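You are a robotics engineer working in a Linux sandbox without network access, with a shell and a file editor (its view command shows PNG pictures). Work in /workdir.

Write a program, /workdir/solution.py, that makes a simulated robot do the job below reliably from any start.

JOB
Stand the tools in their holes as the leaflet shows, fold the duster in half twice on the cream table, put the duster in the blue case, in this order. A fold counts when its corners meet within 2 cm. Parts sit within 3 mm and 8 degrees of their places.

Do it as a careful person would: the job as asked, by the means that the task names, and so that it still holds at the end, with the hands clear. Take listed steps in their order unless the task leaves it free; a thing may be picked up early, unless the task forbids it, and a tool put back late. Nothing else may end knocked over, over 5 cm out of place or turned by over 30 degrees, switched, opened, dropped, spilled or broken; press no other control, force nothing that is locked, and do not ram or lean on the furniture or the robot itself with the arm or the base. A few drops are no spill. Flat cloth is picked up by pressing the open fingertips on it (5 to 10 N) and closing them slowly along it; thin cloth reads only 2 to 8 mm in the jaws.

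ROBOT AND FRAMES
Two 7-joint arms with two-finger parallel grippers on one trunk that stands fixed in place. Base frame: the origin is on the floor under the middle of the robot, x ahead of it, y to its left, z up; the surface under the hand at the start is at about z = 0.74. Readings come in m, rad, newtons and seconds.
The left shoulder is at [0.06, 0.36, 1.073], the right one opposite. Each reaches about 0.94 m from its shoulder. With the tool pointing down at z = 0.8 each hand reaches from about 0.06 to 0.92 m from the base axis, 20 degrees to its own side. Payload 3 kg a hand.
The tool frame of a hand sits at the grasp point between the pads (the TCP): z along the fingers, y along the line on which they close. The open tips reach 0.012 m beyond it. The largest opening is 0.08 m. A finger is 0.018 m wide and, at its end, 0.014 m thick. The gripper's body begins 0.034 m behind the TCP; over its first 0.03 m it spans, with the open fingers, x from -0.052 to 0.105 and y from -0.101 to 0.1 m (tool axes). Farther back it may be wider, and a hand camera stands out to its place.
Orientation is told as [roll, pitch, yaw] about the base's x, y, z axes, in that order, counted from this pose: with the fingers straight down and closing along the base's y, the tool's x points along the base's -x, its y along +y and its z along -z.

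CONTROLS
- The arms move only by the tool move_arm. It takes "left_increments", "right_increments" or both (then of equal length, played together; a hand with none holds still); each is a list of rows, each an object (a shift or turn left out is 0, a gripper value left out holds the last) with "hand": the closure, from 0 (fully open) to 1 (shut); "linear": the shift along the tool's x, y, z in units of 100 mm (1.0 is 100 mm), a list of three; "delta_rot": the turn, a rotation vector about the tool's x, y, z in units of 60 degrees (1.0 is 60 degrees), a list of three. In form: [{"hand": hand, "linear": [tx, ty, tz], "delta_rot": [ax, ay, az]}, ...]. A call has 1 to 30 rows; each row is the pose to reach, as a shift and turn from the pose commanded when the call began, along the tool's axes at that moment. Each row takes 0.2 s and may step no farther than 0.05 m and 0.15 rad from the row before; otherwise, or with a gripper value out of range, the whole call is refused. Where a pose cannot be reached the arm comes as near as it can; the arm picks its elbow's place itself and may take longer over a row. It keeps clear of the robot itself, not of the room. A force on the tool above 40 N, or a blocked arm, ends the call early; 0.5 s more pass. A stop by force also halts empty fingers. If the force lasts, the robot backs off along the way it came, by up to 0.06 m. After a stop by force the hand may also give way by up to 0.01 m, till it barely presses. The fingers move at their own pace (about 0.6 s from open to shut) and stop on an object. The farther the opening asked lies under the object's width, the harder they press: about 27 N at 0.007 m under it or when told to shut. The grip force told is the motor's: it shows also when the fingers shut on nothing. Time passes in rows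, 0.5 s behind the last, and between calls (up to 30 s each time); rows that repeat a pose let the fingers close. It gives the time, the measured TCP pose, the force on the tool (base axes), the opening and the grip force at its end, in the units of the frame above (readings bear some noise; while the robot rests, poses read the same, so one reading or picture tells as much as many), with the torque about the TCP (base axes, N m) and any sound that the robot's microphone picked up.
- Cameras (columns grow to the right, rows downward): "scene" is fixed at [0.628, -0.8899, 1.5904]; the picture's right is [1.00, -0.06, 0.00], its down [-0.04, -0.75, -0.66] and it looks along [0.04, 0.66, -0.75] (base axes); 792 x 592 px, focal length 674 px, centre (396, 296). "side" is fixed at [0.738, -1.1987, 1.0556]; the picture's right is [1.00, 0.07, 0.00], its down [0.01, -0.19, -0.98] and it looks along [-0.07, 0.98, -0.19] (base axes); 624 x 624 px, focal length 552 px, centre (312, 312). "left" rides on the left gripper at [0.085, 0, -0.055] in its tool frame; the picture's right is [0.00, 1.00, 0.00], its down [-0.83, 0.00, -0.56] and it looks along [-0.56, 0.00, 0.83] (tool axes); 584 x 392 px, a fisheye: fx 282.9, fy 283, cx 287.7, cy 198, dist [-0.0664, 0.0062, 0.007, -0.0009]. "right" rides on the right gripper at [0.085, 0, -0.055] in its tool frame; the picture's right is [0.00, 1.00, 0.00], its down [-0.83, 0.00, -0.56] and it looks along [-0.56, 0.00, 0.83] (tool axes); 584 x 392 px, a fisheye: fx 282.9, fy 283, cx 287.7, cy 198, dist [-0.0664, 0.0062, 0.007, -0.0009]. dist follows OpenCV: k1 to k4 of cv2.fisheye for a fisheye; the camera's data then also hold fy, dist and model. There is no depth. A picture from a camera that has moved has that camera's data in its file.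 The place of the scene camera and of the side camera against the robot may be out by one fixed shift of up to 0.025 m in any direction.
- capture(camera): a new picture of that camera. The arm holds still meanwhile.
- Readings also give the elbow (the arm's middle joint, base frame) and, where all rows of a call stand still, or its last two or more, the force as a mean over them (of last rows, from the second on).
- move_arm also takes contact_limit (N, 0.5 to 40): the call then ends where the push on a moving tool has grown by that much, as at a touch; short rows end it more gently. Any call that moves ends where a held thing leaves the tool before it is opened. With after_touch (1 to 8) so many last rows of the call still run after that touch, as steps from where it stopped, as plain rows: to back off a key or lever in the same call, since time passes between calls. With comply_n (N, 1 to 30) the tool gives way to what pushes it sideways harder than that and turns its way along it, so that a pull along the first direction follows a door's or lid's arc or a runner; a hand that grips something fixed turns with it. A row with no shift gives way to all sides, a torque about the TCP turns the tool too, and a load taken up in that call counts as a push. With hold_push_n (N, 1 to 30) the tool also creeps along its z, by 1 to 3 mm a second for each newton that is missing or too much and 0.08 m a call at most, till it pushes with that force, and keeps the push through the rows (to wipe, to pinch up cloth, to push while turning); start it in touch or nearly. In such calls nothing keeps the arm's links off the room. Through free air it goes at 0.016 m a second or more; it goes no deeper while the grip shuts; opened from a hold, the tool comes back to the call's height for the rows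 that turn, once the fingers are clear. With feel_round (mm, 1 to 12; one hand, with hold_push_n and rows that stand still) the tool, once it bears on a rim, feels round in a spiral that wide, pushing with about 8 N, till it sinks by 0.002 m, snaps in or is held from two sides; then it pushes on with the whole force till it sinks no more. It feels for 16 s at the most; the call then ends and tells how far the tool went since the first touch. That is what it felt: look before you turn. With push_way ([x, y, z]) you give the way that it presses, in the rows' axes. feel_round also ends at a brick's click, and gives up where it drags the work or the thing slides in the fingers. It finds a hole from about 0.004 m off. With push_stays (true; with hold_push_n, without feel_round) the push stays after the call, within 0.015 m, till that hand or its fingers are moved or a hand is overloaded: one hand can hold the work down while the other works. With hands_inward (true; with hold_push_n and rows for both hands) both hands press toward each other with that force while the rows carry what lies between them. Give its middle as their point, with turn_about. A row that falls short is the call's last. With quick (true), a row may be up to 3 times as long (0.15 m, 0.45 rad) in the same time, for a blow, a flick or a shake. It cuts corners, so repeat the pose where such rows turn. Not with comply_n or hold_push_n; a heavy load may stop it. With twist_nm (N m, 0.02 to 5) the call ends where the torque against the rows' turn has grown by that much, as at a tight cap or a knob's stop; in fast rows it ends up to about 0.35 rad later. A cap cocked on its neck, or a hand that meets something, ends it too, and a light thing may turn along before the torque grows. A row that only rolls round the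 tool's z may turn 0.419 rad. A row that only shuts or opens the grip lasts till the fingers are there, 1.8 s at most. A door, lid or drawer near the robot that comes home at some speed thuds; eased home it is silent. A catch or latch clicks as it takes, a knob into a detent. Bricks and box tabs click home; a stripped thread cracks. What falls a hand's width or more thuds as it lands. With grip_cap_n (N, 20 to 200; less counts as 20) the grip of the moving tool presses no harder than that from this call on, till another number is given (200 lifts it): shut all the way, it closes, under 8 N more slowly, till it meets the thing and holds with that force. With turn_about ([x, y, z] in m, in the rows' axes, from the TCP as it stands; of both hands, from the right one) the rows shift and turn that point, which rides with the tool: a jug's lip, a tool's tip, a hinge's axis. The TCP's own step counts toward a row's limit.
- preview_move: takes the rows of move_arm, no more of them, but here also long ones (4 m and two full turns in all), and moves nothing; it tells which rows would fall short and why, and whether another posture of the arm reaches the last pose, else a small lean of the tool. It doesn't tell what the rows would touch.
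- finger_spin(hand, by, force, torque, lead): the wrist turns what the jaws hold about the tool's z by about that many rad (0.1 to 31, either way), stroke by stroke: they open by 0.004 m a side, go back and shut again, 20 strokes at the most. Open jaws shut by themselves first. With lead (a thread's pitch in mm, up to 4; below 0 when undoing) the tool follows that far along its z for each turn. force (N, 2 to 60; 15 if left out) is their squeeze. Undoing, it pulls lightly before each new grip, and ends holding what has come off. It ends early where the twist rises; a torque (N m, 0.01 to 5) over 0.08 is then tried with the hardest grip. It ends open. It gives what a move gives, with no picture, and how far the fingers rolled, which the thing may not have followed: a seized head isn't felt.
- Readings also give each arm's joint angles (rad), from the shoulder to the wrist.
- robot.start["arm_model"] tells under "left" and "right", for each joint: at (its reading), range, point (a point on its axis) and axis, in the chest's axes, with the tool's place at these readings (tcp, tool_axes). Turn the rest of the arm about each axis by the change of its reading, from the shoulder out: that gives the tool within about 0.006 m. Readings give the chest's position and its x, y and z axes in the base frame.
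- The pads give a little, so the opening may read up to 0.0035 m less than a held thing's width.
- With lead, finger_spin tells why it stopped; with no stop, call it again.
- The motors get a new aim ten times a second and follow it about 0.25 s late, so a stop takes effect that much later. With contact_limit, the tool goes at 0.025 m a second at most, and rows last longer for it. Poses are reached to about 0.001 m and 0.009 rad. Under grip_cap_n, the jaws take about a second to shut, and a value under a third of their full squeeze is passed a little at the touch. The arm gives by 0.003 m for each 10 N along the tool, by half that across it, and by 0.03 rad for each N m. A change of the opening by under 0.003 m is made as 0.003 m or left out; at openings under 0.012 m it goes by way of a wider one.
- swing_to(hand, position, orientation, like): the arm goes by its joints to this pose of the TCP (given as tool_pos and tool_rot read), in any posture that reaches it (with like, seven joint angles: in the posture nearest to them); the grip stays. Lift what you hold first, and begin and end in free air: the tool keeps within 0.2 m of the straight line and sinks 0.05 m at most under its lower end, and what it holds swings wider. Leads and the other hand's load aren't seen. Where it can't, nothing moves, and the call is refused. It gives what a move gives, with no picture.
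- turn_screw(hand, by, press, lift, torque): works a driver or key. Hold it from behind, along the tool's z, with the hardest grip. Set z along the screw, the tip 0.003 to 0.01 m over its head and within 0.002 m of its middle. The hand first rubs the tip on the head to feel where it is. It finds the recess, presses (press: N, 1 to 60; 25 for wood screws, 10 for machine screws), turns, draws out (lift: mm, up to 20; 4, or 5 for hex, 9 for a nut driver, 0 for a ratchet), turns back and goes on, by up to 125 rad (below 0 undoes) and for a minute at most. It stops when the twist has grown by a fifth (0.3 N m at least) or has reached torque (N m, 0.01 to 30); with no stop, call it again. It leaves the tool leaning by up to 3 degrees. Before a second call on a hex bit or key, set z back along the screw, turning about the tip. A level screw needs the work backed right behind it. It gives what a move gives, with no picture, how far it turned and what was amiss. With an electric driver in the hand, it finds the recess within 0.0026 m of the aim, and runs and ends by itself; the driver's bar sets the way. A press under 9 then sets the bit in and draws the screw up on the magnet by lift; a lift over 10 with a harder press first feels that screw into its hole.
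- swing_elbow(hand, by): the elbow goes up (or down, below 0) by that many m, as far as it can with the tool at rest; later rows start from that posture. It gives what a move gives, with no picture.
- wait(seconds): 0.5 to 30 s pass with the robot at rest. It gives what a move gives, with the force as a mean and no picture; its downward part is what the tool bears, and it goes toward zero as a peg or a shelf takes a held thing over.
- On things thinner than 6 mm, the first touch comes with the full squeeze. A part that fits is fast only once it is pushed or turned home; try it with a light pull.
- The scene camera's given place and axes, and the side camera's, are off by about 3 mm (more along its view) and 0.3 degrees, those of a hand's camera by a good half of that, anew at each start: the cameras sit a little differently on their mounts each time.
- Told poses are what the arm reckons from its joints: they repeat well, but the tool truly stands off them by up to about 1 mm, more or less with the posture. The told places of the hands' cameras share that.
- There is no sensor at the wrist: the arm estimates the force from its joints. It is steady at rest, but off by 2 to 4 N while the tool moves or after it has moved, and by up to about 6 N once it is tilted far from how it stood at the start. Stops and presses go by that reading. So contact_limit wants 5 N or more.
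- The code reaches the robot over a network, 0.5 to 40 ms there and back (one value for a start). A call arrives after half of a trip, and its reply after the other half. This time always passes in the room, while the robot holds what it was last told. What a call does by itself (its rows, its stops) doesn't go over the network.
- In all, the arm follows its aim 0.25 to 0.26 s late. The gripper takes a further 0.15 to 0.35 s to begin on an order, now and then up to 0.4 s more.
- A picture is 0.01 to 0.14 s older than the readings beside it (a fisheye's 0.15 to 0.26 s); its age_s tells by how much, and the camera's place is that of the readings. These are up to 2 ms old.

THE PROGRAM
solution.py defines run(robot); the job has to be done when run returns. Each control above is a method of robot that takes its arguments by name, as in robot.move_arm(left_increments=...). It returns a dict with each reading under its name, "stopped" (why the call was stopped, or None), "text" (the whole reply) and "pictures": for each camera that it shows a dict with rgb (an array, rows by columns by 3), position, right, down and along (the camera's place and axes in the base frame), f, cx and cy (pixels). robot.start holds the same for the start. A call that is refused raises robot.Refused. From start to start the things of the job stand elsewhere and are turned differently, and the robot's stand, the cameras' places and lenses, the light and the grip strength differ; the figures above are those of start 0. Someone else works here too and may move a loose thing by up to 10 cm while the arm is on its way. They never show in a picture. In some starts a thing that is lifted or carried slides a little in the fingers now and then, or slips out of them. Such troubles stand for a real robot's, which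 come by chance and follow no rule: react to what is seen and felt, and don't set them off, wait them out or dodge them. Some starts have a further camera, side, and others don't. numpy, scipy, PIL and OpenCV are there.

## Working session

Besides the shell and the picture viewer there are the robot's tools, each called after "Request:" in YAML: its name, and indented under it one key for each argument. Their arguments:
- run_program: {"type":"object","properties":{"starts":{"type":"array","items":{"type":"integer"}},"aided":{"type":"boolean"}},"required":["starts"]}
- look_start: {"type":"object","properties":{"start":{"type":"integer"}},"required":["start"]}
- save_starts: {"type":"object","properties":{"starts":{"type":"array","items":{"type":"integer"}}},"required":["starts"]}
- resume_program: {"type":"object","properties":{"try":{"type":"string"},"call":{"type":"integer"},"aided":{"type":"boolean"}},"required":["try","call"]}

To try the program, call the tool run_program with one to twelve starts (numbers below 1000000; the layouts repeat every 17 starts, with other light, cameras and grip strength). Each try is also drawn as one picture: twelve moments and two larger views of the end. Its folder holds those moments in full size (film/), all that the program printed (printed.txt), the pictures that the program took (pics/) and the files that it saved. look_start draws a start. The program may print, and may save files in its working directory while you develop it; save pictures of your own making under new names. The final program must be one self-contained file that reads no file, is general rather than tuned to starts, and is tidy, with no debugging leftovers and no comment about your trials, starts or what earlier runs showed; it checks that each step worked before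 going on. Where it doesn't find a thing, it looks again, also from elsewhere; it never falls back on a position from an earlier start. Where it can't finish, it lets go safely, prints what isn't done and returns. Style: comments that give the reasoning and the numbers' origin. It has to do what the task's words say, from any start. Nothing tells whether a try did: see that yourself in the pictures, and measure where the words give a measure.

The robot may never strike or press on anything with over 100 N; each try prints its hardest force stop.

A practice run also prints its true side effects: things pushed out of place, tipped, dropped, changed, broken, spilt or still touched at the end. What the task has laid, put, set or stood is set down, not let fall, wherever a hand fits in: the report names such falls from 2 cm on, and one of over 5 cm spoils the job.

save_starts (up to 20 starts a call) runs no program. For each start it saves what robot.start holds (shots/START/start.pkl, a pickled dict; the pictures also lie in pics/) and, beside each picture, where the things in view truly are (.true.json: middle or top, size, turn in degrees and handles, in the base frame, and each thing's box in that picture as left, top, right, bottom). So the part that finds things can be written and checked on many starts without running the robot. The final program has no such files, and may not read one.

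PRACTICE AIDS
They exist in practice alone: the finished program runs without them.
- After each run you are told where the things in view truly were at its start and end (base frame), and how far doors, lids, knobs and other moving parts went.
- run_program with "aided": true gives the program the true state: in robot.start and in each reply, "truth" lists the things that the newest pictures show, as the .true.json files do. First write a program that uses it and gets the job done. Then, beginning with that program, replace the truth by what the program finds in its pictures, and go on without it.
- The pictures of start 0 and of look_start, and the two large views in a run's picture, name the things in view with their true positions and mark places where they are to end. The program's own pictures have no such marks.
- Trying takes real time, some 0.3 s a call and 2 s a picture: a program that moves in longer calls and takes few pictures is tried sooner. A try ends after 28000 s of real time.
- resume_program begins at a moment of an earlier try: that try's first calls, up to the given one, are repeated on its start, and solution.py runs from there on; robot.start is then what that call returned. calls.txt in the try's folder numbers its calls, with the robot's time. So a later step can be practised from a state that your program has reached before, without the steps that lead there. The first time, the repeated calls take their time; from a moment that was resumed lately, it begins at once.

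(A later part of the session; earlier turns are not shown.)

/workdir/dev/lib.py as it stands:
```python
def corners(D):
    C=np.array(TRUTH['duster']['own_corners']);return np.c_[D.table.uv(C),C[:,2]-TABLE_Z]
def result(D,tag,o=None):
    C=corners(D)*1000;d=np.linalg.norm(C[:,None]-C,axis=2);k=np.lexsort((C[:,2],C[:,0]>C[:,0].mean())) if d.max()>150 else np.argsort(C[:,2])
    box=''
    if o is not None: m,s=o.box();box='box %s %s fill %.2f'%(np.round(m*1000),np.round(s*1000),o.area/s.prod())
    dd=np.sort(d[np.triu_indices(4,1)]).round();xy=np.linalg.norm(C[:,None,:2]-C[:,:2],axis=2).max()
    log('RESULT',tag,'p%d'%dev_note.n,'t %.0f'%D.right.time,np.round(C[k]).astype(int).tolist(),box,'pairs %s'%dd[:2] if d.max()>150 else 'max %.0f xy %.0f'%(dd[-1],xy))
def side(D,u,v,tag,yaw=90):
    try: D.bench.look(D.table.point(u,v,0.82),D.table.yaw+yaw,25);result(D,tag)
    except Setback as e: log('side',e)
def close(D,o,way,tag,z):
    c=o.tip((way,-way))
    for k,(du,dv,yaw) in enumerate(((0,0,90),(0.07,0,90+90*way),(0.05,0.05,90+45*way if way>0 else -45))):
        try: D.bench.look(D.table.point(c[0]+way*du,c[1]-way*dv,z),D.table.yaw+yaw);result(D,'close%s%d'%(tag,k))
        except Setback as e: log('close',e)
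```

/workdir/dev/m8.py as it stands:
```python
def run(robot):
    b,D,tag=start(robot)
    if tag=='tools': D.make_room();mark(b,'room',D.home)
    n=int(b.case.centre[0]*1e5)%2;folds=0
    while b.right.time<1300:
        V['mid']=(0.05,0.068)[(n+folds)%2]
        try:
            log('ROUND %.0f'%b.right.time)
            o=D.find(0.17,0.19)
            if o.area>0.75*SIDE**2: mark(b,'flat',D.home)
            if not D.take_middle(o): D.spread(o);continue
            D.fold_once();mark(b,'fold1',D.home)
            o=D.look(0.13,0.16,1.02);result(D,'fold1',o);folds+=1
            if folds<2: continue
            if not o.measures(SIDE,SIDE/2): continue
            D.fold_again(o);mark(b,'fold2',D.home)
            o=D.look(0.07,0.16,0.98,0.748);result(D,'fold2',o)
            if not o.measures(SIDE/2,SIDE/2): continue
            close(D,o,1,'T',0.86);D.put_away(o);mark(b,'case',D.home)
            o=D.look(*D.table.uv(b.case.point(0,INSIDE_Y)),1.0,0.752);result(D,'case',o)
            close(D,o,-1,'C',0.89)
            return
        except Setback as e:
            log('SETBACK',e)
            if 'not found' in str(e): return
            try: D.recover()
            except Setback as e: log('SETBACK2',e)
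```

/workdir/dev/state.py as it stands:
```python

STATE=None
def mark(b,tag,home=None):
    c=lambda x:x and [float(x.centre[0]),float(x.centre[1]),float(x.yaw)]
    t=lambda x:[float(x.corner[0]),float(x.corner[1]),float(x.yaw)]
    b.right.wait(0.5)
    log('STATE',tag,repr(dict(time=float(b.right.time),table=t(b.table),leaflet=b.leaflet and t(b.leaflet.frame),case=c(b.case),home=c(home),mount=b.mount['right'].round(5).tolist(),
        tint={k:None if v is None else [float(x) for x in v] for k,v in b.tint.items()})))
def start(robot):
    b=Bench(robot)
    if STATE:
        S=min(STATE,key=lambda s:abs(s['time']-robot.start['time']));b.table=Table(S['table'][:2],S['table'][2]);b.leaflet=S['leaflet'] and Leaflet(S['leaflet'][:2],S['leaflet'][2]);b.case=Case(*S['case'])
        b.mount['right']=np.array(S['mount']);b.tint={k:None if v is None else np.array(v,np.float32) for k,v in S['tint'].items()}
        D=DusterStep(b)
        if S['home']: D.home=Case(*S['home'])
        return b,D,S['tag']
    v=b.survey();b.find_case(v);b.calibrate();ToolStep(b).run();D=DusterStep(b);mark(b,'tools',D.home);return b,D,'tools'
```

View /workdir/v/a.png

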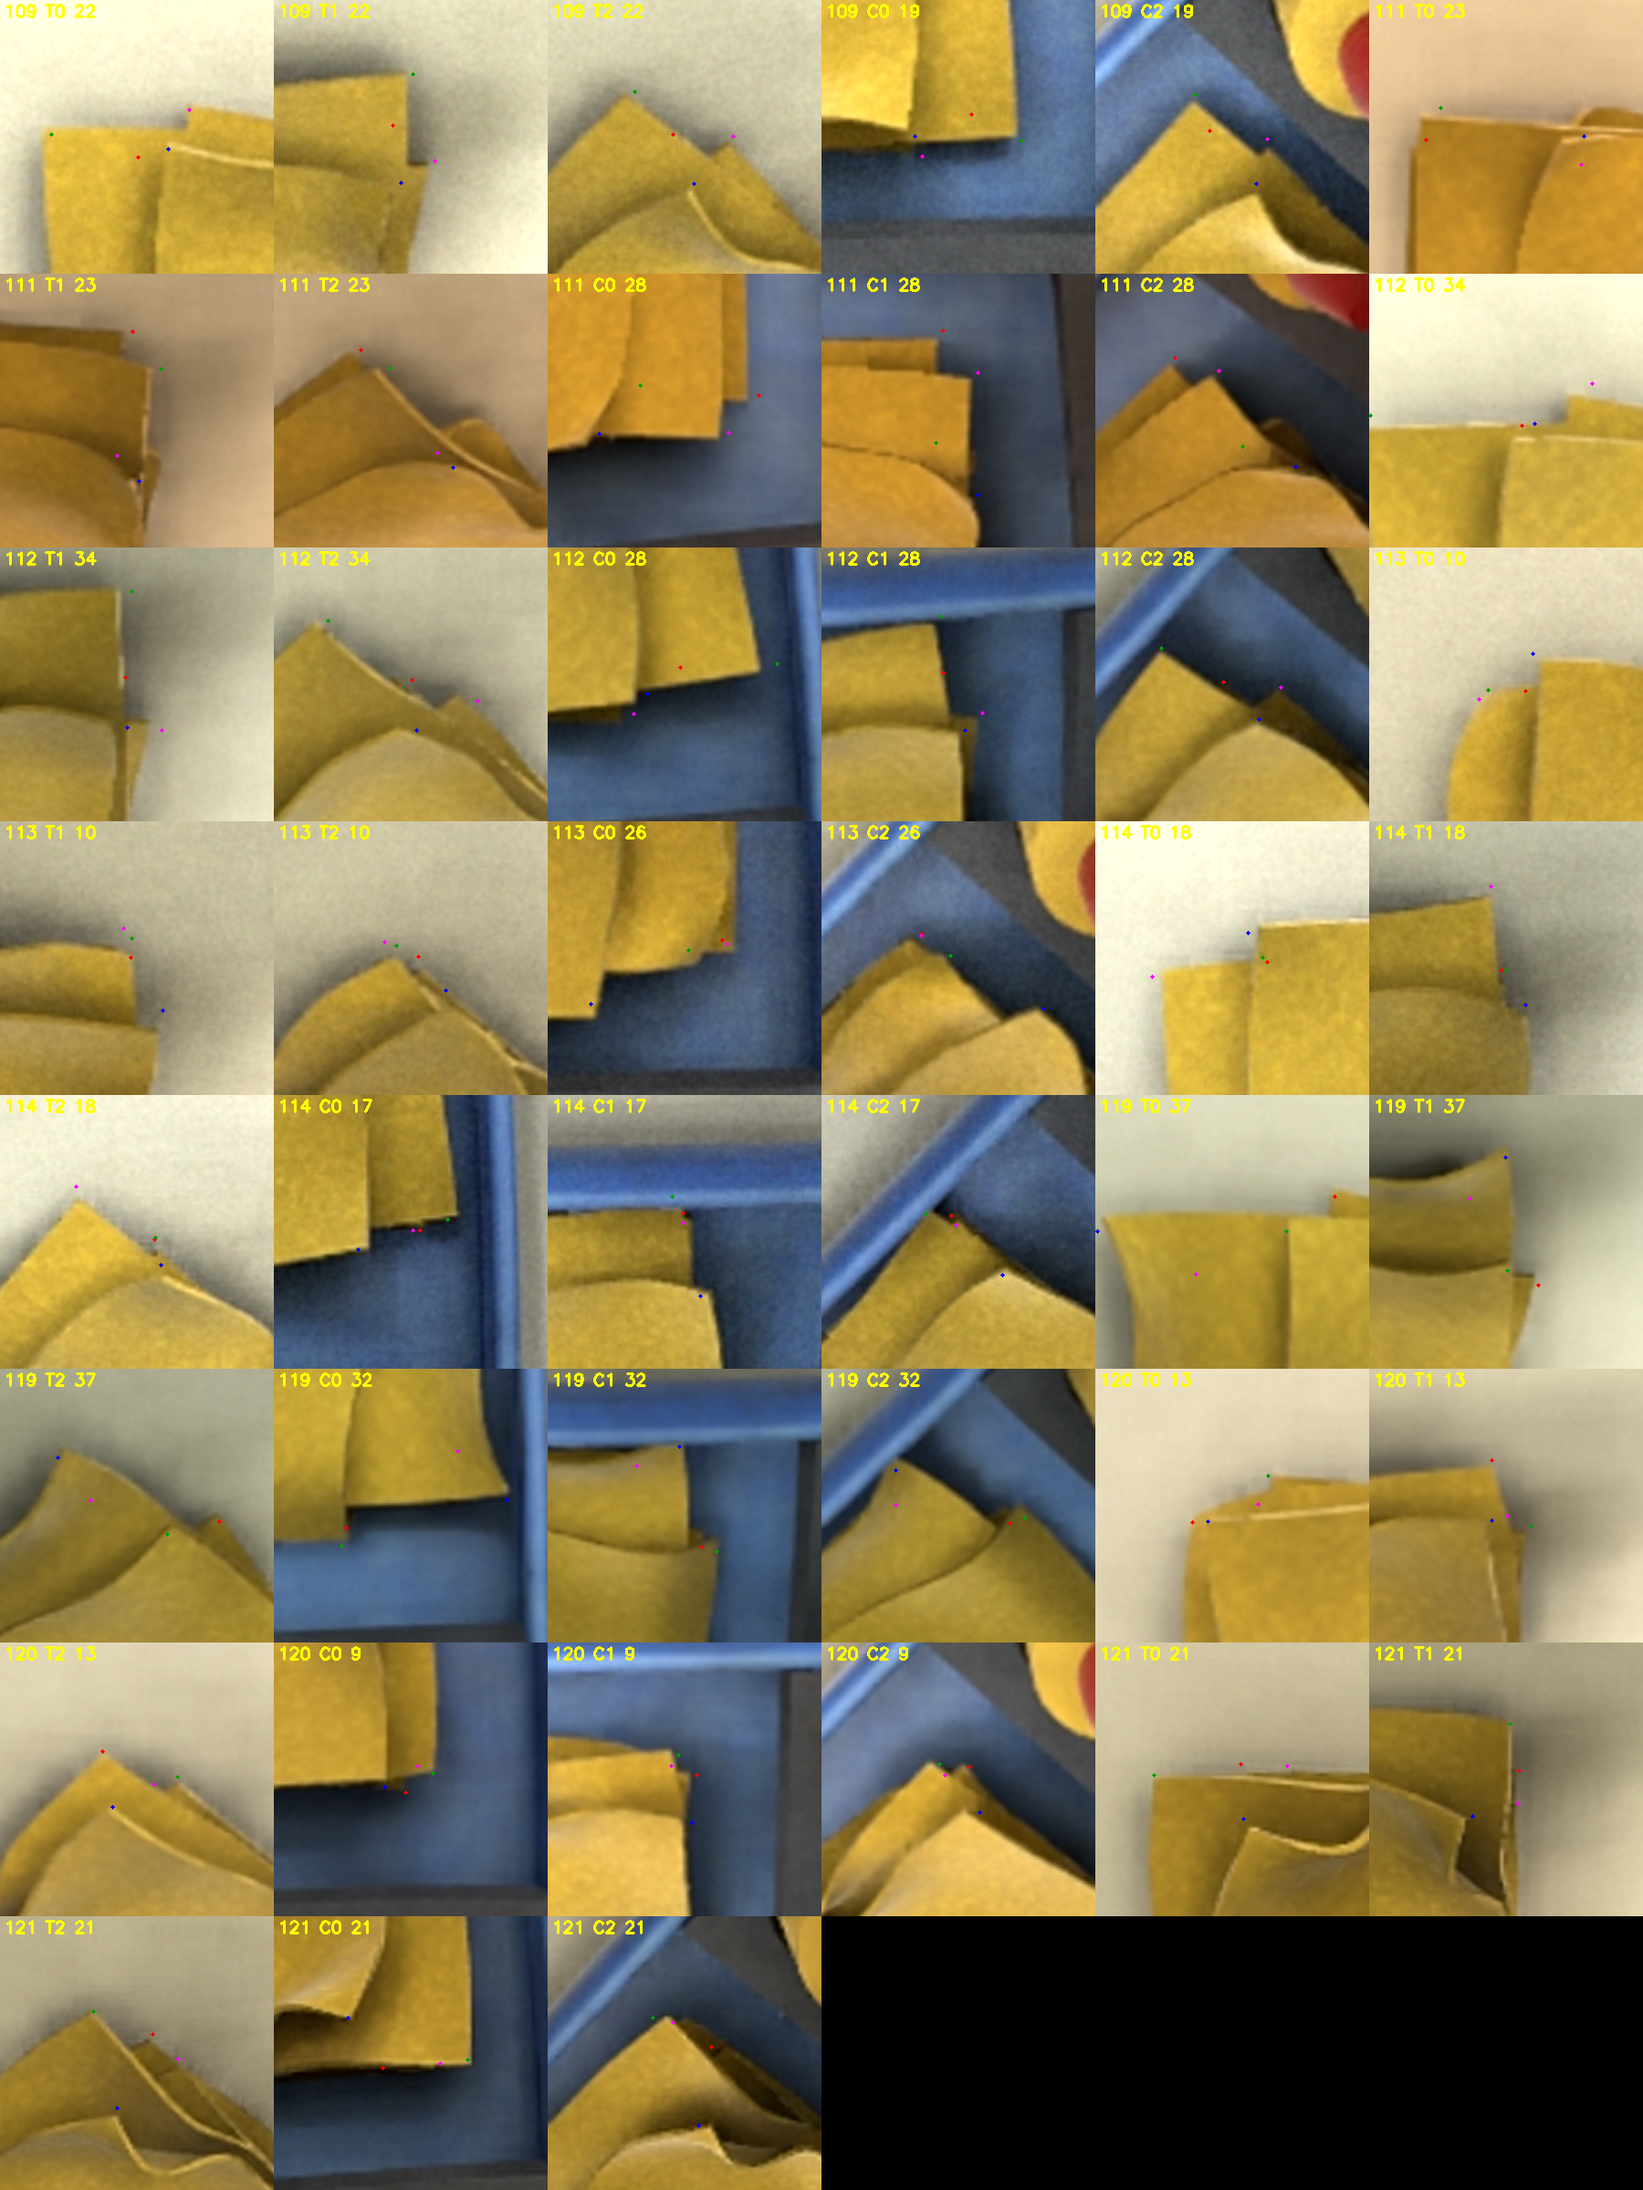

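```bash
cd /workdir; wc -l src/*.py dev/lib.py dev/state.py dev/m8.py; cat build.sh; cat src/10_motion.py src/20_view.py
```

```text
  267 src/10_motion.py
  110 src/20_view.py
  104 src/25_table.py
  269 src/30_things.py
  121 src/40_bench.py
  238 src/50_tools.py
   85 src/60_case.py
  508 src/70_duster.py
   16 dev/lib.py
   17 dev/state.py
   27 dev/m8.py
 1762 total
#!/bin/bash
# build.sh [dev main]  -> solution.py (with #DEV lines)
cd /workdir; if [ -n "$1" ]; then cat $(ls src/*.py | grep -v 90_) dev/state.py $1; else cat src/*.py; fi > solution.py; python -c "import ast;ast.parse(open('solution.py').read())"
import pickle  #DEV
import itertools

import cv2
import numpy as np
from scipy import ndimage, optimize
from scipy.spatial.transform import Rotation

_log = open('log.txt', 'w')  #DEV
np.set_printoptions(precision=4, suppress=True, linewidth=200)  #DEV
def log(*a): _log.write(' '.join(str(x) for x in a) + '\n'); _log.flush()  #DEV

# ----------------------------------------------------------------------------
# Geometry. Lengths are in m, angles in degrees, points in the base frame.
# ----------------------------------------------------------------------------

UP = np.array([0.0, 0.0, 1.0])
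TABLE_Z = 0.74                                  # from the task
TOOL_DOWN = np.diag([-1.0, 1.0, -1.0])          # the tool's axes at [0, 0, 0]
SHOULDER = {'left': np.array([0.06, 0.36, 1.073]),
            'right': np.array([0.06, -0.36, 1.073])}
HAND_CAMERA = np.array([0.085, 0.0, -0.055])    # in the tool frame
MAX_OPENING = 0.08
TIP = 0.012                                     # fingertips beyond the TCP


class Setback(Exception):
    """A step did not work; the caller looks again and repeats it."""


def unit(v):
    v = np.asarray(v, float)
    return v / max(np.linalg.norm(v), 1e-12)


def at(p, z):
    """The point over or under p at height z."""
    return np.array([p[0], p[1], z])


def level(v):
    return at(v, 0.0)


def span(a, b):
    """Distance seen from above."""
    return float(np.hypot(a[0] - b[0], a[1] - b[1]))


def heading(angle):
    return np.array([np.cos(np.radians(angle)), np.sin(np.radians(angle)), 0.0])


def azimuth(v):
    return float(np.degrees(np.arctan2(v[1], v[0])))


def wrap(angle, about=0.0, period=360.0):
    return (angle - about + period / 2) % period - period / 2 + about


def turn(axis, angle):
    return Rotation.from_rotvec(np.asarray(axis, float) * np.radians(angle)).as_matrix()


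def angle_between(A, B):
    return float(np.degrees(Rotation.from_matrix(A.T @ B).magnitude()))


def pose(yaw, lean=0.0, roll=0.0):
    """Fingers down with the camera looking towards yaw; then leant so that they point
    that way (about the line on which they close), and rolled so that they point to the left."""
    return turn(heading(yaw), roll) @ turn(heading(yaw - 90), lean) @ turn(UP, yaw) @ TOOL_DOWN


def split(R):
    """The inverse of pose: the lean as a rotation vector in degrees, and the yaw."""
    axis = np.cross(-UP, R[:, 2])
    lean = np.degrees(np.arctan2(np.linalg.norm(axis), -R[2, 2]))
    upright = turn(unit(axis), -lean) @ R
    return unit(axis) * lean, azimuth(-upright[:, 0])


# ----------------------------------------------------------------------------
# Moving the arms
# ----------------------------------------------------------------------------

class Arm:
    """One arm. Moves are planned from the measured pose, so that what a stop or
    a push has left between the commanded and the true pose does not add up."""

    def __init__(self, robot, side):
        self.robot, self.side, self.shoulder = robot, side, SHOULDER[side]
        self.mirror = 1 if side == 'right' else -1      # the left arm is the right one's mirror image
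        self.other = None

    def read(self, reply):
        side = self.side
        self.p = np.array(reply[side + '_tool_pos'])
        self.R = Rotation.from_euler('xyz', reply[side + '_tool_rot']).as_matrix() @ TOOL_DOWN
        self.width = reply[side + '_width']
        self.force = np.array(reply[side + '_ft_force'])
        self.joints = np.array(reply[side + '_joint angles'])
        self.stopped = reply['stopped']
        self.text = reply['text']
        self.time = reply['time']  #DEV
        self.elbow = np.array(reply[side + '_elbow'])  #DEV

    def note(self, reply):
        self.read(reply)
        self.other.read(reply)

    def bearing(self, p):
        return azimuth(np.asarray(p) - self.shoulder)

    def wrist_turn(self, yaw, p):
        """The yaw against the arm's own direction. By arm_model the last joint
        allows -119 to 209 degrees of it; the angle is wrapped in the gap."""
        return wrap(self.mirror * (yaw - self.bearing(p)), 45.0)

    def yaw_free(self, yaw, p):
        return -100.0 <= self.wrist_turn(yaw, p) <= 190.0

    def stretch(self, p, R):
        """The wrist's distance from the shoulder. By arm_model the wrist lies 0.207 m
        behind the TCP and 0.088 m beside it, and the elbow allows 0.212 to 0.719 m."""
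        d = np.asarray(p) - 0.207 * R[:, 2] - self.shoulder
        along = d @ R[:, 2]
        return np.hypot(along, np.linalg.norm(d - along * R[:, 2]) - 0.088)

    def reaches(self, p, R):
        return 0.23 < self.stretch(p, R) < 0.704      # with some reserve at both ends

    def leant(self, p, R):
        """R, leant away from the shoulder or towards it as little as it takes to reach p."""
        axis = np.cross(heading(self.bearing(p)), UP) * (1 if self.stretch(p, R) > 0.5 else -1)
        for lean in range(61):
            if self.reaches(p, turn(axis, lean) @ R):
                break
        return turn(axis, lean) @ R

    def leg(self, start, goal, step, count=1):
        """Rows (place, axes, opening) from one pose to the next. Lean and yaw are
        blended apart, so the wrist never turns through the gap in its range."""
        (p0, R0), (p1, R1, opening) = start[:2], goal
        p1 = p0 if p1 is None else np.asarray(p1, float)
        R1 = R0 if R1 is None else R1
        (lean0, yaw0), (lean1, yaw1) = split(R0), split(R1)
        spin = wrap(yaw1 - yaw0)
        if abs(spin) > 20:
            spin = (self.mirror * (self.wrist_turn(yaw1, p1) - self.wrist_turn(yaw0, p0))
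                    + wrap(self.bearing(p1) - self.bearing(p0)))
        # A row may turn by 8.6 degrees and shift by 0.05 m at most.
        count = max(count, int(np.ceil(np.linalg.norm(p1 - p0) / step)),
                    int(np.ceil((abs(spin) + np.linalg.norm(lean1 - lean0)) / 8.0)))
        rows = []
        for s in np.arange(1, count + 1) / count:
            lean = Rotation.from_rotvec(lean0 + s * (lean1 - lean0), degrees=True).as_matrix()
            rows.append((p0 + s * (p1 - p0), lean @ pose(yaw0 + s * spin), opening))
        return rows

    def plan(self, goals, step):
        rows = [(self.p, self.R)]
        for goal in goals:
            rows += self.leg(rows[-1], goal[:3], step, goal[3])
        return rows[1:]

    def increments(self, rows, start):
        p0, R0 = start[:2]
        out = []
        for p, R, opening in rows:
            row = {'linear': (R0.T @ (p - p0) / 0.1).tolist(),
                   'delta_rot': (Rotation.from_matrix(R0.T @ R).as_rotvec(degrees=True) / 60).tolist()}
            if opening is not None:
                row['hand'] = float(np.clip(1 - opening / MAX_OPENING, 0, 1))
            out.append(row)
        return out

    def go(self, *goals, step=0.045, **options):
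        """Through the goals in turn (see to); a Setback unless the last is reached."""
        if not play({self: self.plan(goals, step)}, **options):
            raise Setback(f'the {self.side} arm did not get where it should')

    def attempt(self, *goals, step=0.045, **options):
        """The same for moves that may end at a touch: True if they ran through."""
        return play({self: self.plan(goals, step)}, **options)

    def swing(self, p, R):
        """By the joints, into the plain posture with the elbow up."""
        like = [np.radians(self.mirror * self.bearing(p)), 0.3, 0, 2.2, 0, 0.7,
                -np.radians(self.wrist_turn(split(R)[1], p))]
        angles = Rotation.from_matrix(R @ TOOL_DOWN).as_euler('xyz')
        try:
            self.note(self.robot.swing_to(hand=self.side, position=[float(x) for x in p],
                                          orientation=[float(x) for x in angles],
                                          like=[float(x) for x in like]))
        except self.robot.Refused as refusal:
            raise Setback(f'the {self.side} arm cannot swing: {refusal}')
        log(f'[{self.time:.0f}] swing', self.side, self.p, self.joints, self.stopped)  #DEV

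    def unwind(self):
        """The arm picks its posture row by row, and over many moves it may wind itself up."""
        if abs(self.joints[2]) > 0.7 or abs(self.joints[4]) > 0.7:
            self.swing(self.p, self.R)

    def raise_elbow(self):
        """The arm picks its elbow's place itself and lets it sag to the side over time."""
        try:
            self.note(self.robot.swing_elbow(hand=self.side, by=0.3))
        except self.robot.Refused:
            pass    # it is as high as it gets

    def wait(self, seconds):
        self.note(self.robot.wait(seconds=seconds))

    def picture(self):
        """A hand camera's picture is up to 0.26 s old, so the arm settles first."""
        self.wait(0.5)
        reply = self.robot.capture(camera=self.side)
        dev_note(self, reply)  #DEV
        return reply['pictures'][self.side]


def to(p=None, R=None, opening=None, rows=1):
    """A goal: place, axes and opening (None keeps each), in at least so many rows."""
    return p, R, opening, rows


def play(plans, **options):
    """Sends rows of one or both arms, 30 to a call. True if all were reached."""
    arms = list(plans)
    count = len(plans[arms[0]])
    starts = {arm: (arm.p, arm.R) for arm in arms}
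    for first in range(0, count, 30):
        parts = {arm: plans[arm][first:first + 30] for arm in arms}
        rows = {arm.side + '_increments': arm.increments(parts[arm], starts[arm]) for arm in arms}
        try:
            arms[0].note(arms[0].robot.move_arm(**rows, **options))
        except arms[0].robot.Refused as refusal:
            raise Setback(f'a move was refused: {refusal}')
        starts = {arm: parts[arm][-1] for arm in arms}
        for arm in arms:
            off = np.linalg.norm(arm.p - starts[arm][0])
            short = off > 0.012 or angle_between(arm.R, starts[arm][1]) > 6
            if (short and not options) or (arm.stopped and 'contact_limit' not in options): log(f'[{arm.time:.0f}] !', arm.side, 'p', arm.p, 'off', arm.p - starts[arm][0], 'ang %.1f' % angle_between(arm.R, starts[arm][1]), 'q', arm.joints, 'F', arm.force, ' '.join(l for l in arm.text.split('\n') if 'short' in l)[:200] if not arm.stopped else arm.stopped[:160])  #DEV
            if arm.stopped or (short and 'hold_push_n' not in options):
                return False
    return True


def together(goals, step=0.045, **options):
    """Both arms through their goals, leg by leg in step. True if all were reached."""
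    plans = {arm: [(arm.p, arm.R)] for arm in goals}
    for legs in zip(*goals.values()):
        legs = dict(zip(goals, legs))
        count = max(len(arm.leg(plans[arm][-1], g[:3], step, g[3])) for arm, g in legs.items())
        for arm, g in legs.items():
            plans[arm] += arm.leg(plans[arm][-1], g[:3], step, count)
    return play({arm: rows[1:] for arm, rows in plans.items()}, **options)


TRUTH = {}  #DEV
def dev_note(arm, reply):  #DEV
    T = {t['name']: t for t in reply.get('truth', [])}; TRUTH.update(T)  #DEV
    dev_note.n = getattr(dev_note, 'n', 0) + 1  #DEV
    pickle.dump((reply['pictures'][arm.side], T, arm.p, arm.R), open('p%03d.pkl' % dev_note.n, 'wb'))  #DEV
dev_note.n = 0  #DEV


# ----------------------------------------------------------------------------
# Pictures
# ----------------------------------------------------------------------------

# Colours as measured in hand-camera pictures: ln(red/green) and ln(blue/green)
# against the table's, which cancels cast and shading, and ln(brightness) against
# the table's. Each is (lowest, highest, softness of these bounds).
ANY = (-9, 9, 1)
COLOURS = {
    'table': ((-0.03, 0.04, 0.02), (-0.07, 0.06, 0.03), (-0.7, 9, 0.1)),
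    'paper': ((-0.03, 0.0, 0.015), (0.065, 0.11, 0.015), (-0.35, 9, 0.1)),
    'yellow': ((0.06, 0.32, 0.04), (-3, -0.56, 0.07), ANY),
    'brass': ((0.07, 0.27, 0.04), (-0.85, -0.44, 0.06), (-1.1, 9, 0.2)),
    'wood': ((0.19, 0.32, 0.03), (-0.6, -0.33, 0.05), ANY),
    'block': ((0.11, 0.2, 0.02), (-0.36, -0.2, 0.04), (-0.9, 9, 0.2)),
    'steel': ((-0.03, 0.16, 0.04), (-0.3, 0.03, 0.06), (-1.0, 9, 0.2)),
    'dark': ((-0.06, 0.08, 0.04), (-0.08, 0.16, 0.06), (-2.2, -1.1, 0.15)),
    'red': ((0.7, 9, 0.15), (-0.6, 0.5, 0.1), ANY),
    'green': ((-9, -0.55, 0.12), (-1.2, -0.25, 0.1), ANY),
    'blue': ((-1.2, -0.2, 0.04), (0.33, 9, 0.05), ANY),
    'foam': ((-0.13, 0.02, 0.03), (0.08, 0.26, 0.04), (-9, -0.6, 0.12)),
}


class View:
    """A picture of a hand's camera (a fisheye), with the camera's place."""

    def __init__(self, picture, opening=MAX_OPENING, mount=np.zeros(6), tint=None):
        self.picture = picture
        self.rgb = picture['rgb'].astype(np.float32)
        self.correct(mount)
        self.clear = self._clear_of_hand(opening)
        smooth = cv2.GaussianBlur(self.rgb, (0, 0), 0.7) + 4    # the 4 tames grain in the dark
        self.ln = np.log(smooth)
        ratio, brightness = self.ln[..., [0, 2]] - self.ln[..., [1]], smooth.mean(-1)
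        clear = self.clear > 0
        if tint is None:    # in a view from high up most of what is bright is the table
            tint = np.median(ratio[clear & (brightness > 0.7 * np.percentile(brightness[clear], 95))], 0)
        self.tint, ratio = tint, ratio - tint
        # The exposure changes from picture to picture; the table is the yardstick.
        table = clear & (abs(ratio[..., 0]) < 0.04) & (abs(ratio[..., 1]) < 0.08)
        white = np.percentile(brightness[table], 80) if table.sum() > 1500 else 0
        white = max(white, np.percentile(brightness[clear], 80))
        self.features = ratio[..., 0], ratio[..., 1], np.log(brightness / white)
        self._maps = {}

    def _clear_of_hand(self, opening):
        """1 where neither the fingers, the palm nor the lens's black rim show."""
        rows, columns = self.rgb.shape[:2]
        ray = self.ray(np.dstack(np.meshgrid(np.arange(columns), np.arange(rows)))) @ self.axes
        tilt = np.radians(34)   # the camera looks this far from the tool's z towards the fingers
        inward = ray[..., 1] * np.cos(tilt) + ray[..., 2] * np.sin(tilt)
        ahead = ray[..., 2] * np.cos(tilt) - ray[..., 1] * np.sin(tilt)
        hidden = ray[..., 2] < np.cos(np.radians(60))
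        for face in (0.011, 0.0, -0.011):
            length = (HAND_CAMERA[0] - face) / np.maximum(inward, 1e-6)
            out, z = abs(length * ray[..., 0]) - opening / 2, HAND_CAMERA[2] + length * ahead
            hidden |= (z < TIP + 0.003) & (out > -0.004) & (out < 0.02 + 0.7 * (TIP - z))
        return (~hidden & (z > -0.023)).astype(np.float32)

    def colour(self, name):
        """Per pixel, from 0 to 1, how well it fits one of COLOURS."""
        if name not in self._maps:
            beyond = sum((np.maximum(np.maximum(low - f, f - high), 0) / soft) ** 2
                         for f, (low, high, soft) in zip(self.features, COLOURS[name]))
            self._maps[name] = (np.exp(-beyond / 2) * self.clear).astype(np.float32)
        return self._maps[name]

    def correct(self, mount):
        """Applies the mount's error: a shift (m) and a turn (rad) in the camera's axes."""
        axes = np.array([self.picture[k] for k in ('right', 'down', 'along')], float).T
        self.position = np.asarray(self.picture['position'], float) + axes @ mount[:3]
        self.axes = axes @ Rotation.from_rotvec(mount[3:]).as_matrix()

    def _bend(self, angle):
        k, a2 = self.picture['dist'], angle * angle
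        return angle * (1 + a2 * (k[0] + a2 * (k[1] + a2 * (k[2] + a2 * k[3]))))

    def pixel(self, points):
        c = self.picture
        d = (np.asarray(points, float) - self.position) @ self.axes
        r = np.hypot(d[..., 0], d[..., 1]) + 1e-12
        scale = self._bend(np.minimum(np.arctan2(r, d[..., 2]), 1.4)) / r
        return np.stack([c['cx'] + c['f'] * scale * d[..., 0],
                         c['cy'] + c['fy'] * scale * d[..., 1]], -1)

    def ray(self, pixels):
        c = self.picture
        xy = (np.asarray(pixels, float) - [c['cx'], c['cy']]) / [c['f'], c['fy']]
        r = np.linalg.norm(xy, axis=-1, keepdims=True) + 1e-12
        table = np.linspace(0, 1.4, 200)
        angle = np.interp(r, self._bend(table), table)
        return np.concatenate([xy / r * np.sin(angle), np.cos(angle)], -1) @ self.axes.T

    def on_plane(self, pixels, z):
        ray = self.ray(pixels)
        return self.position + ray * ((z - self.position[2]) / ray[..., 2])[..., None]

    def sample(self, image, pixels):
        """Bilinear values of an image of the picture's size, 0 outside it."""
        flat = np.asarray(pixels, np.float32).reshape(-1, 2)
        rows = np.resize(flat, (-(-len(flat) // 1024), 1024, 2))    # remap limits a side's length
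        values = cv2.remap(image, rows, None, cv2.INTER_LINEAR)
        return values.reshape(-1, *image.shape[2:])[:len(flat)].reshape(
            np.shape(pixels)[:-1] + image.shape[2:])

    def read(self, image, points):
        return self.sample(image, self.pixel(points))
```

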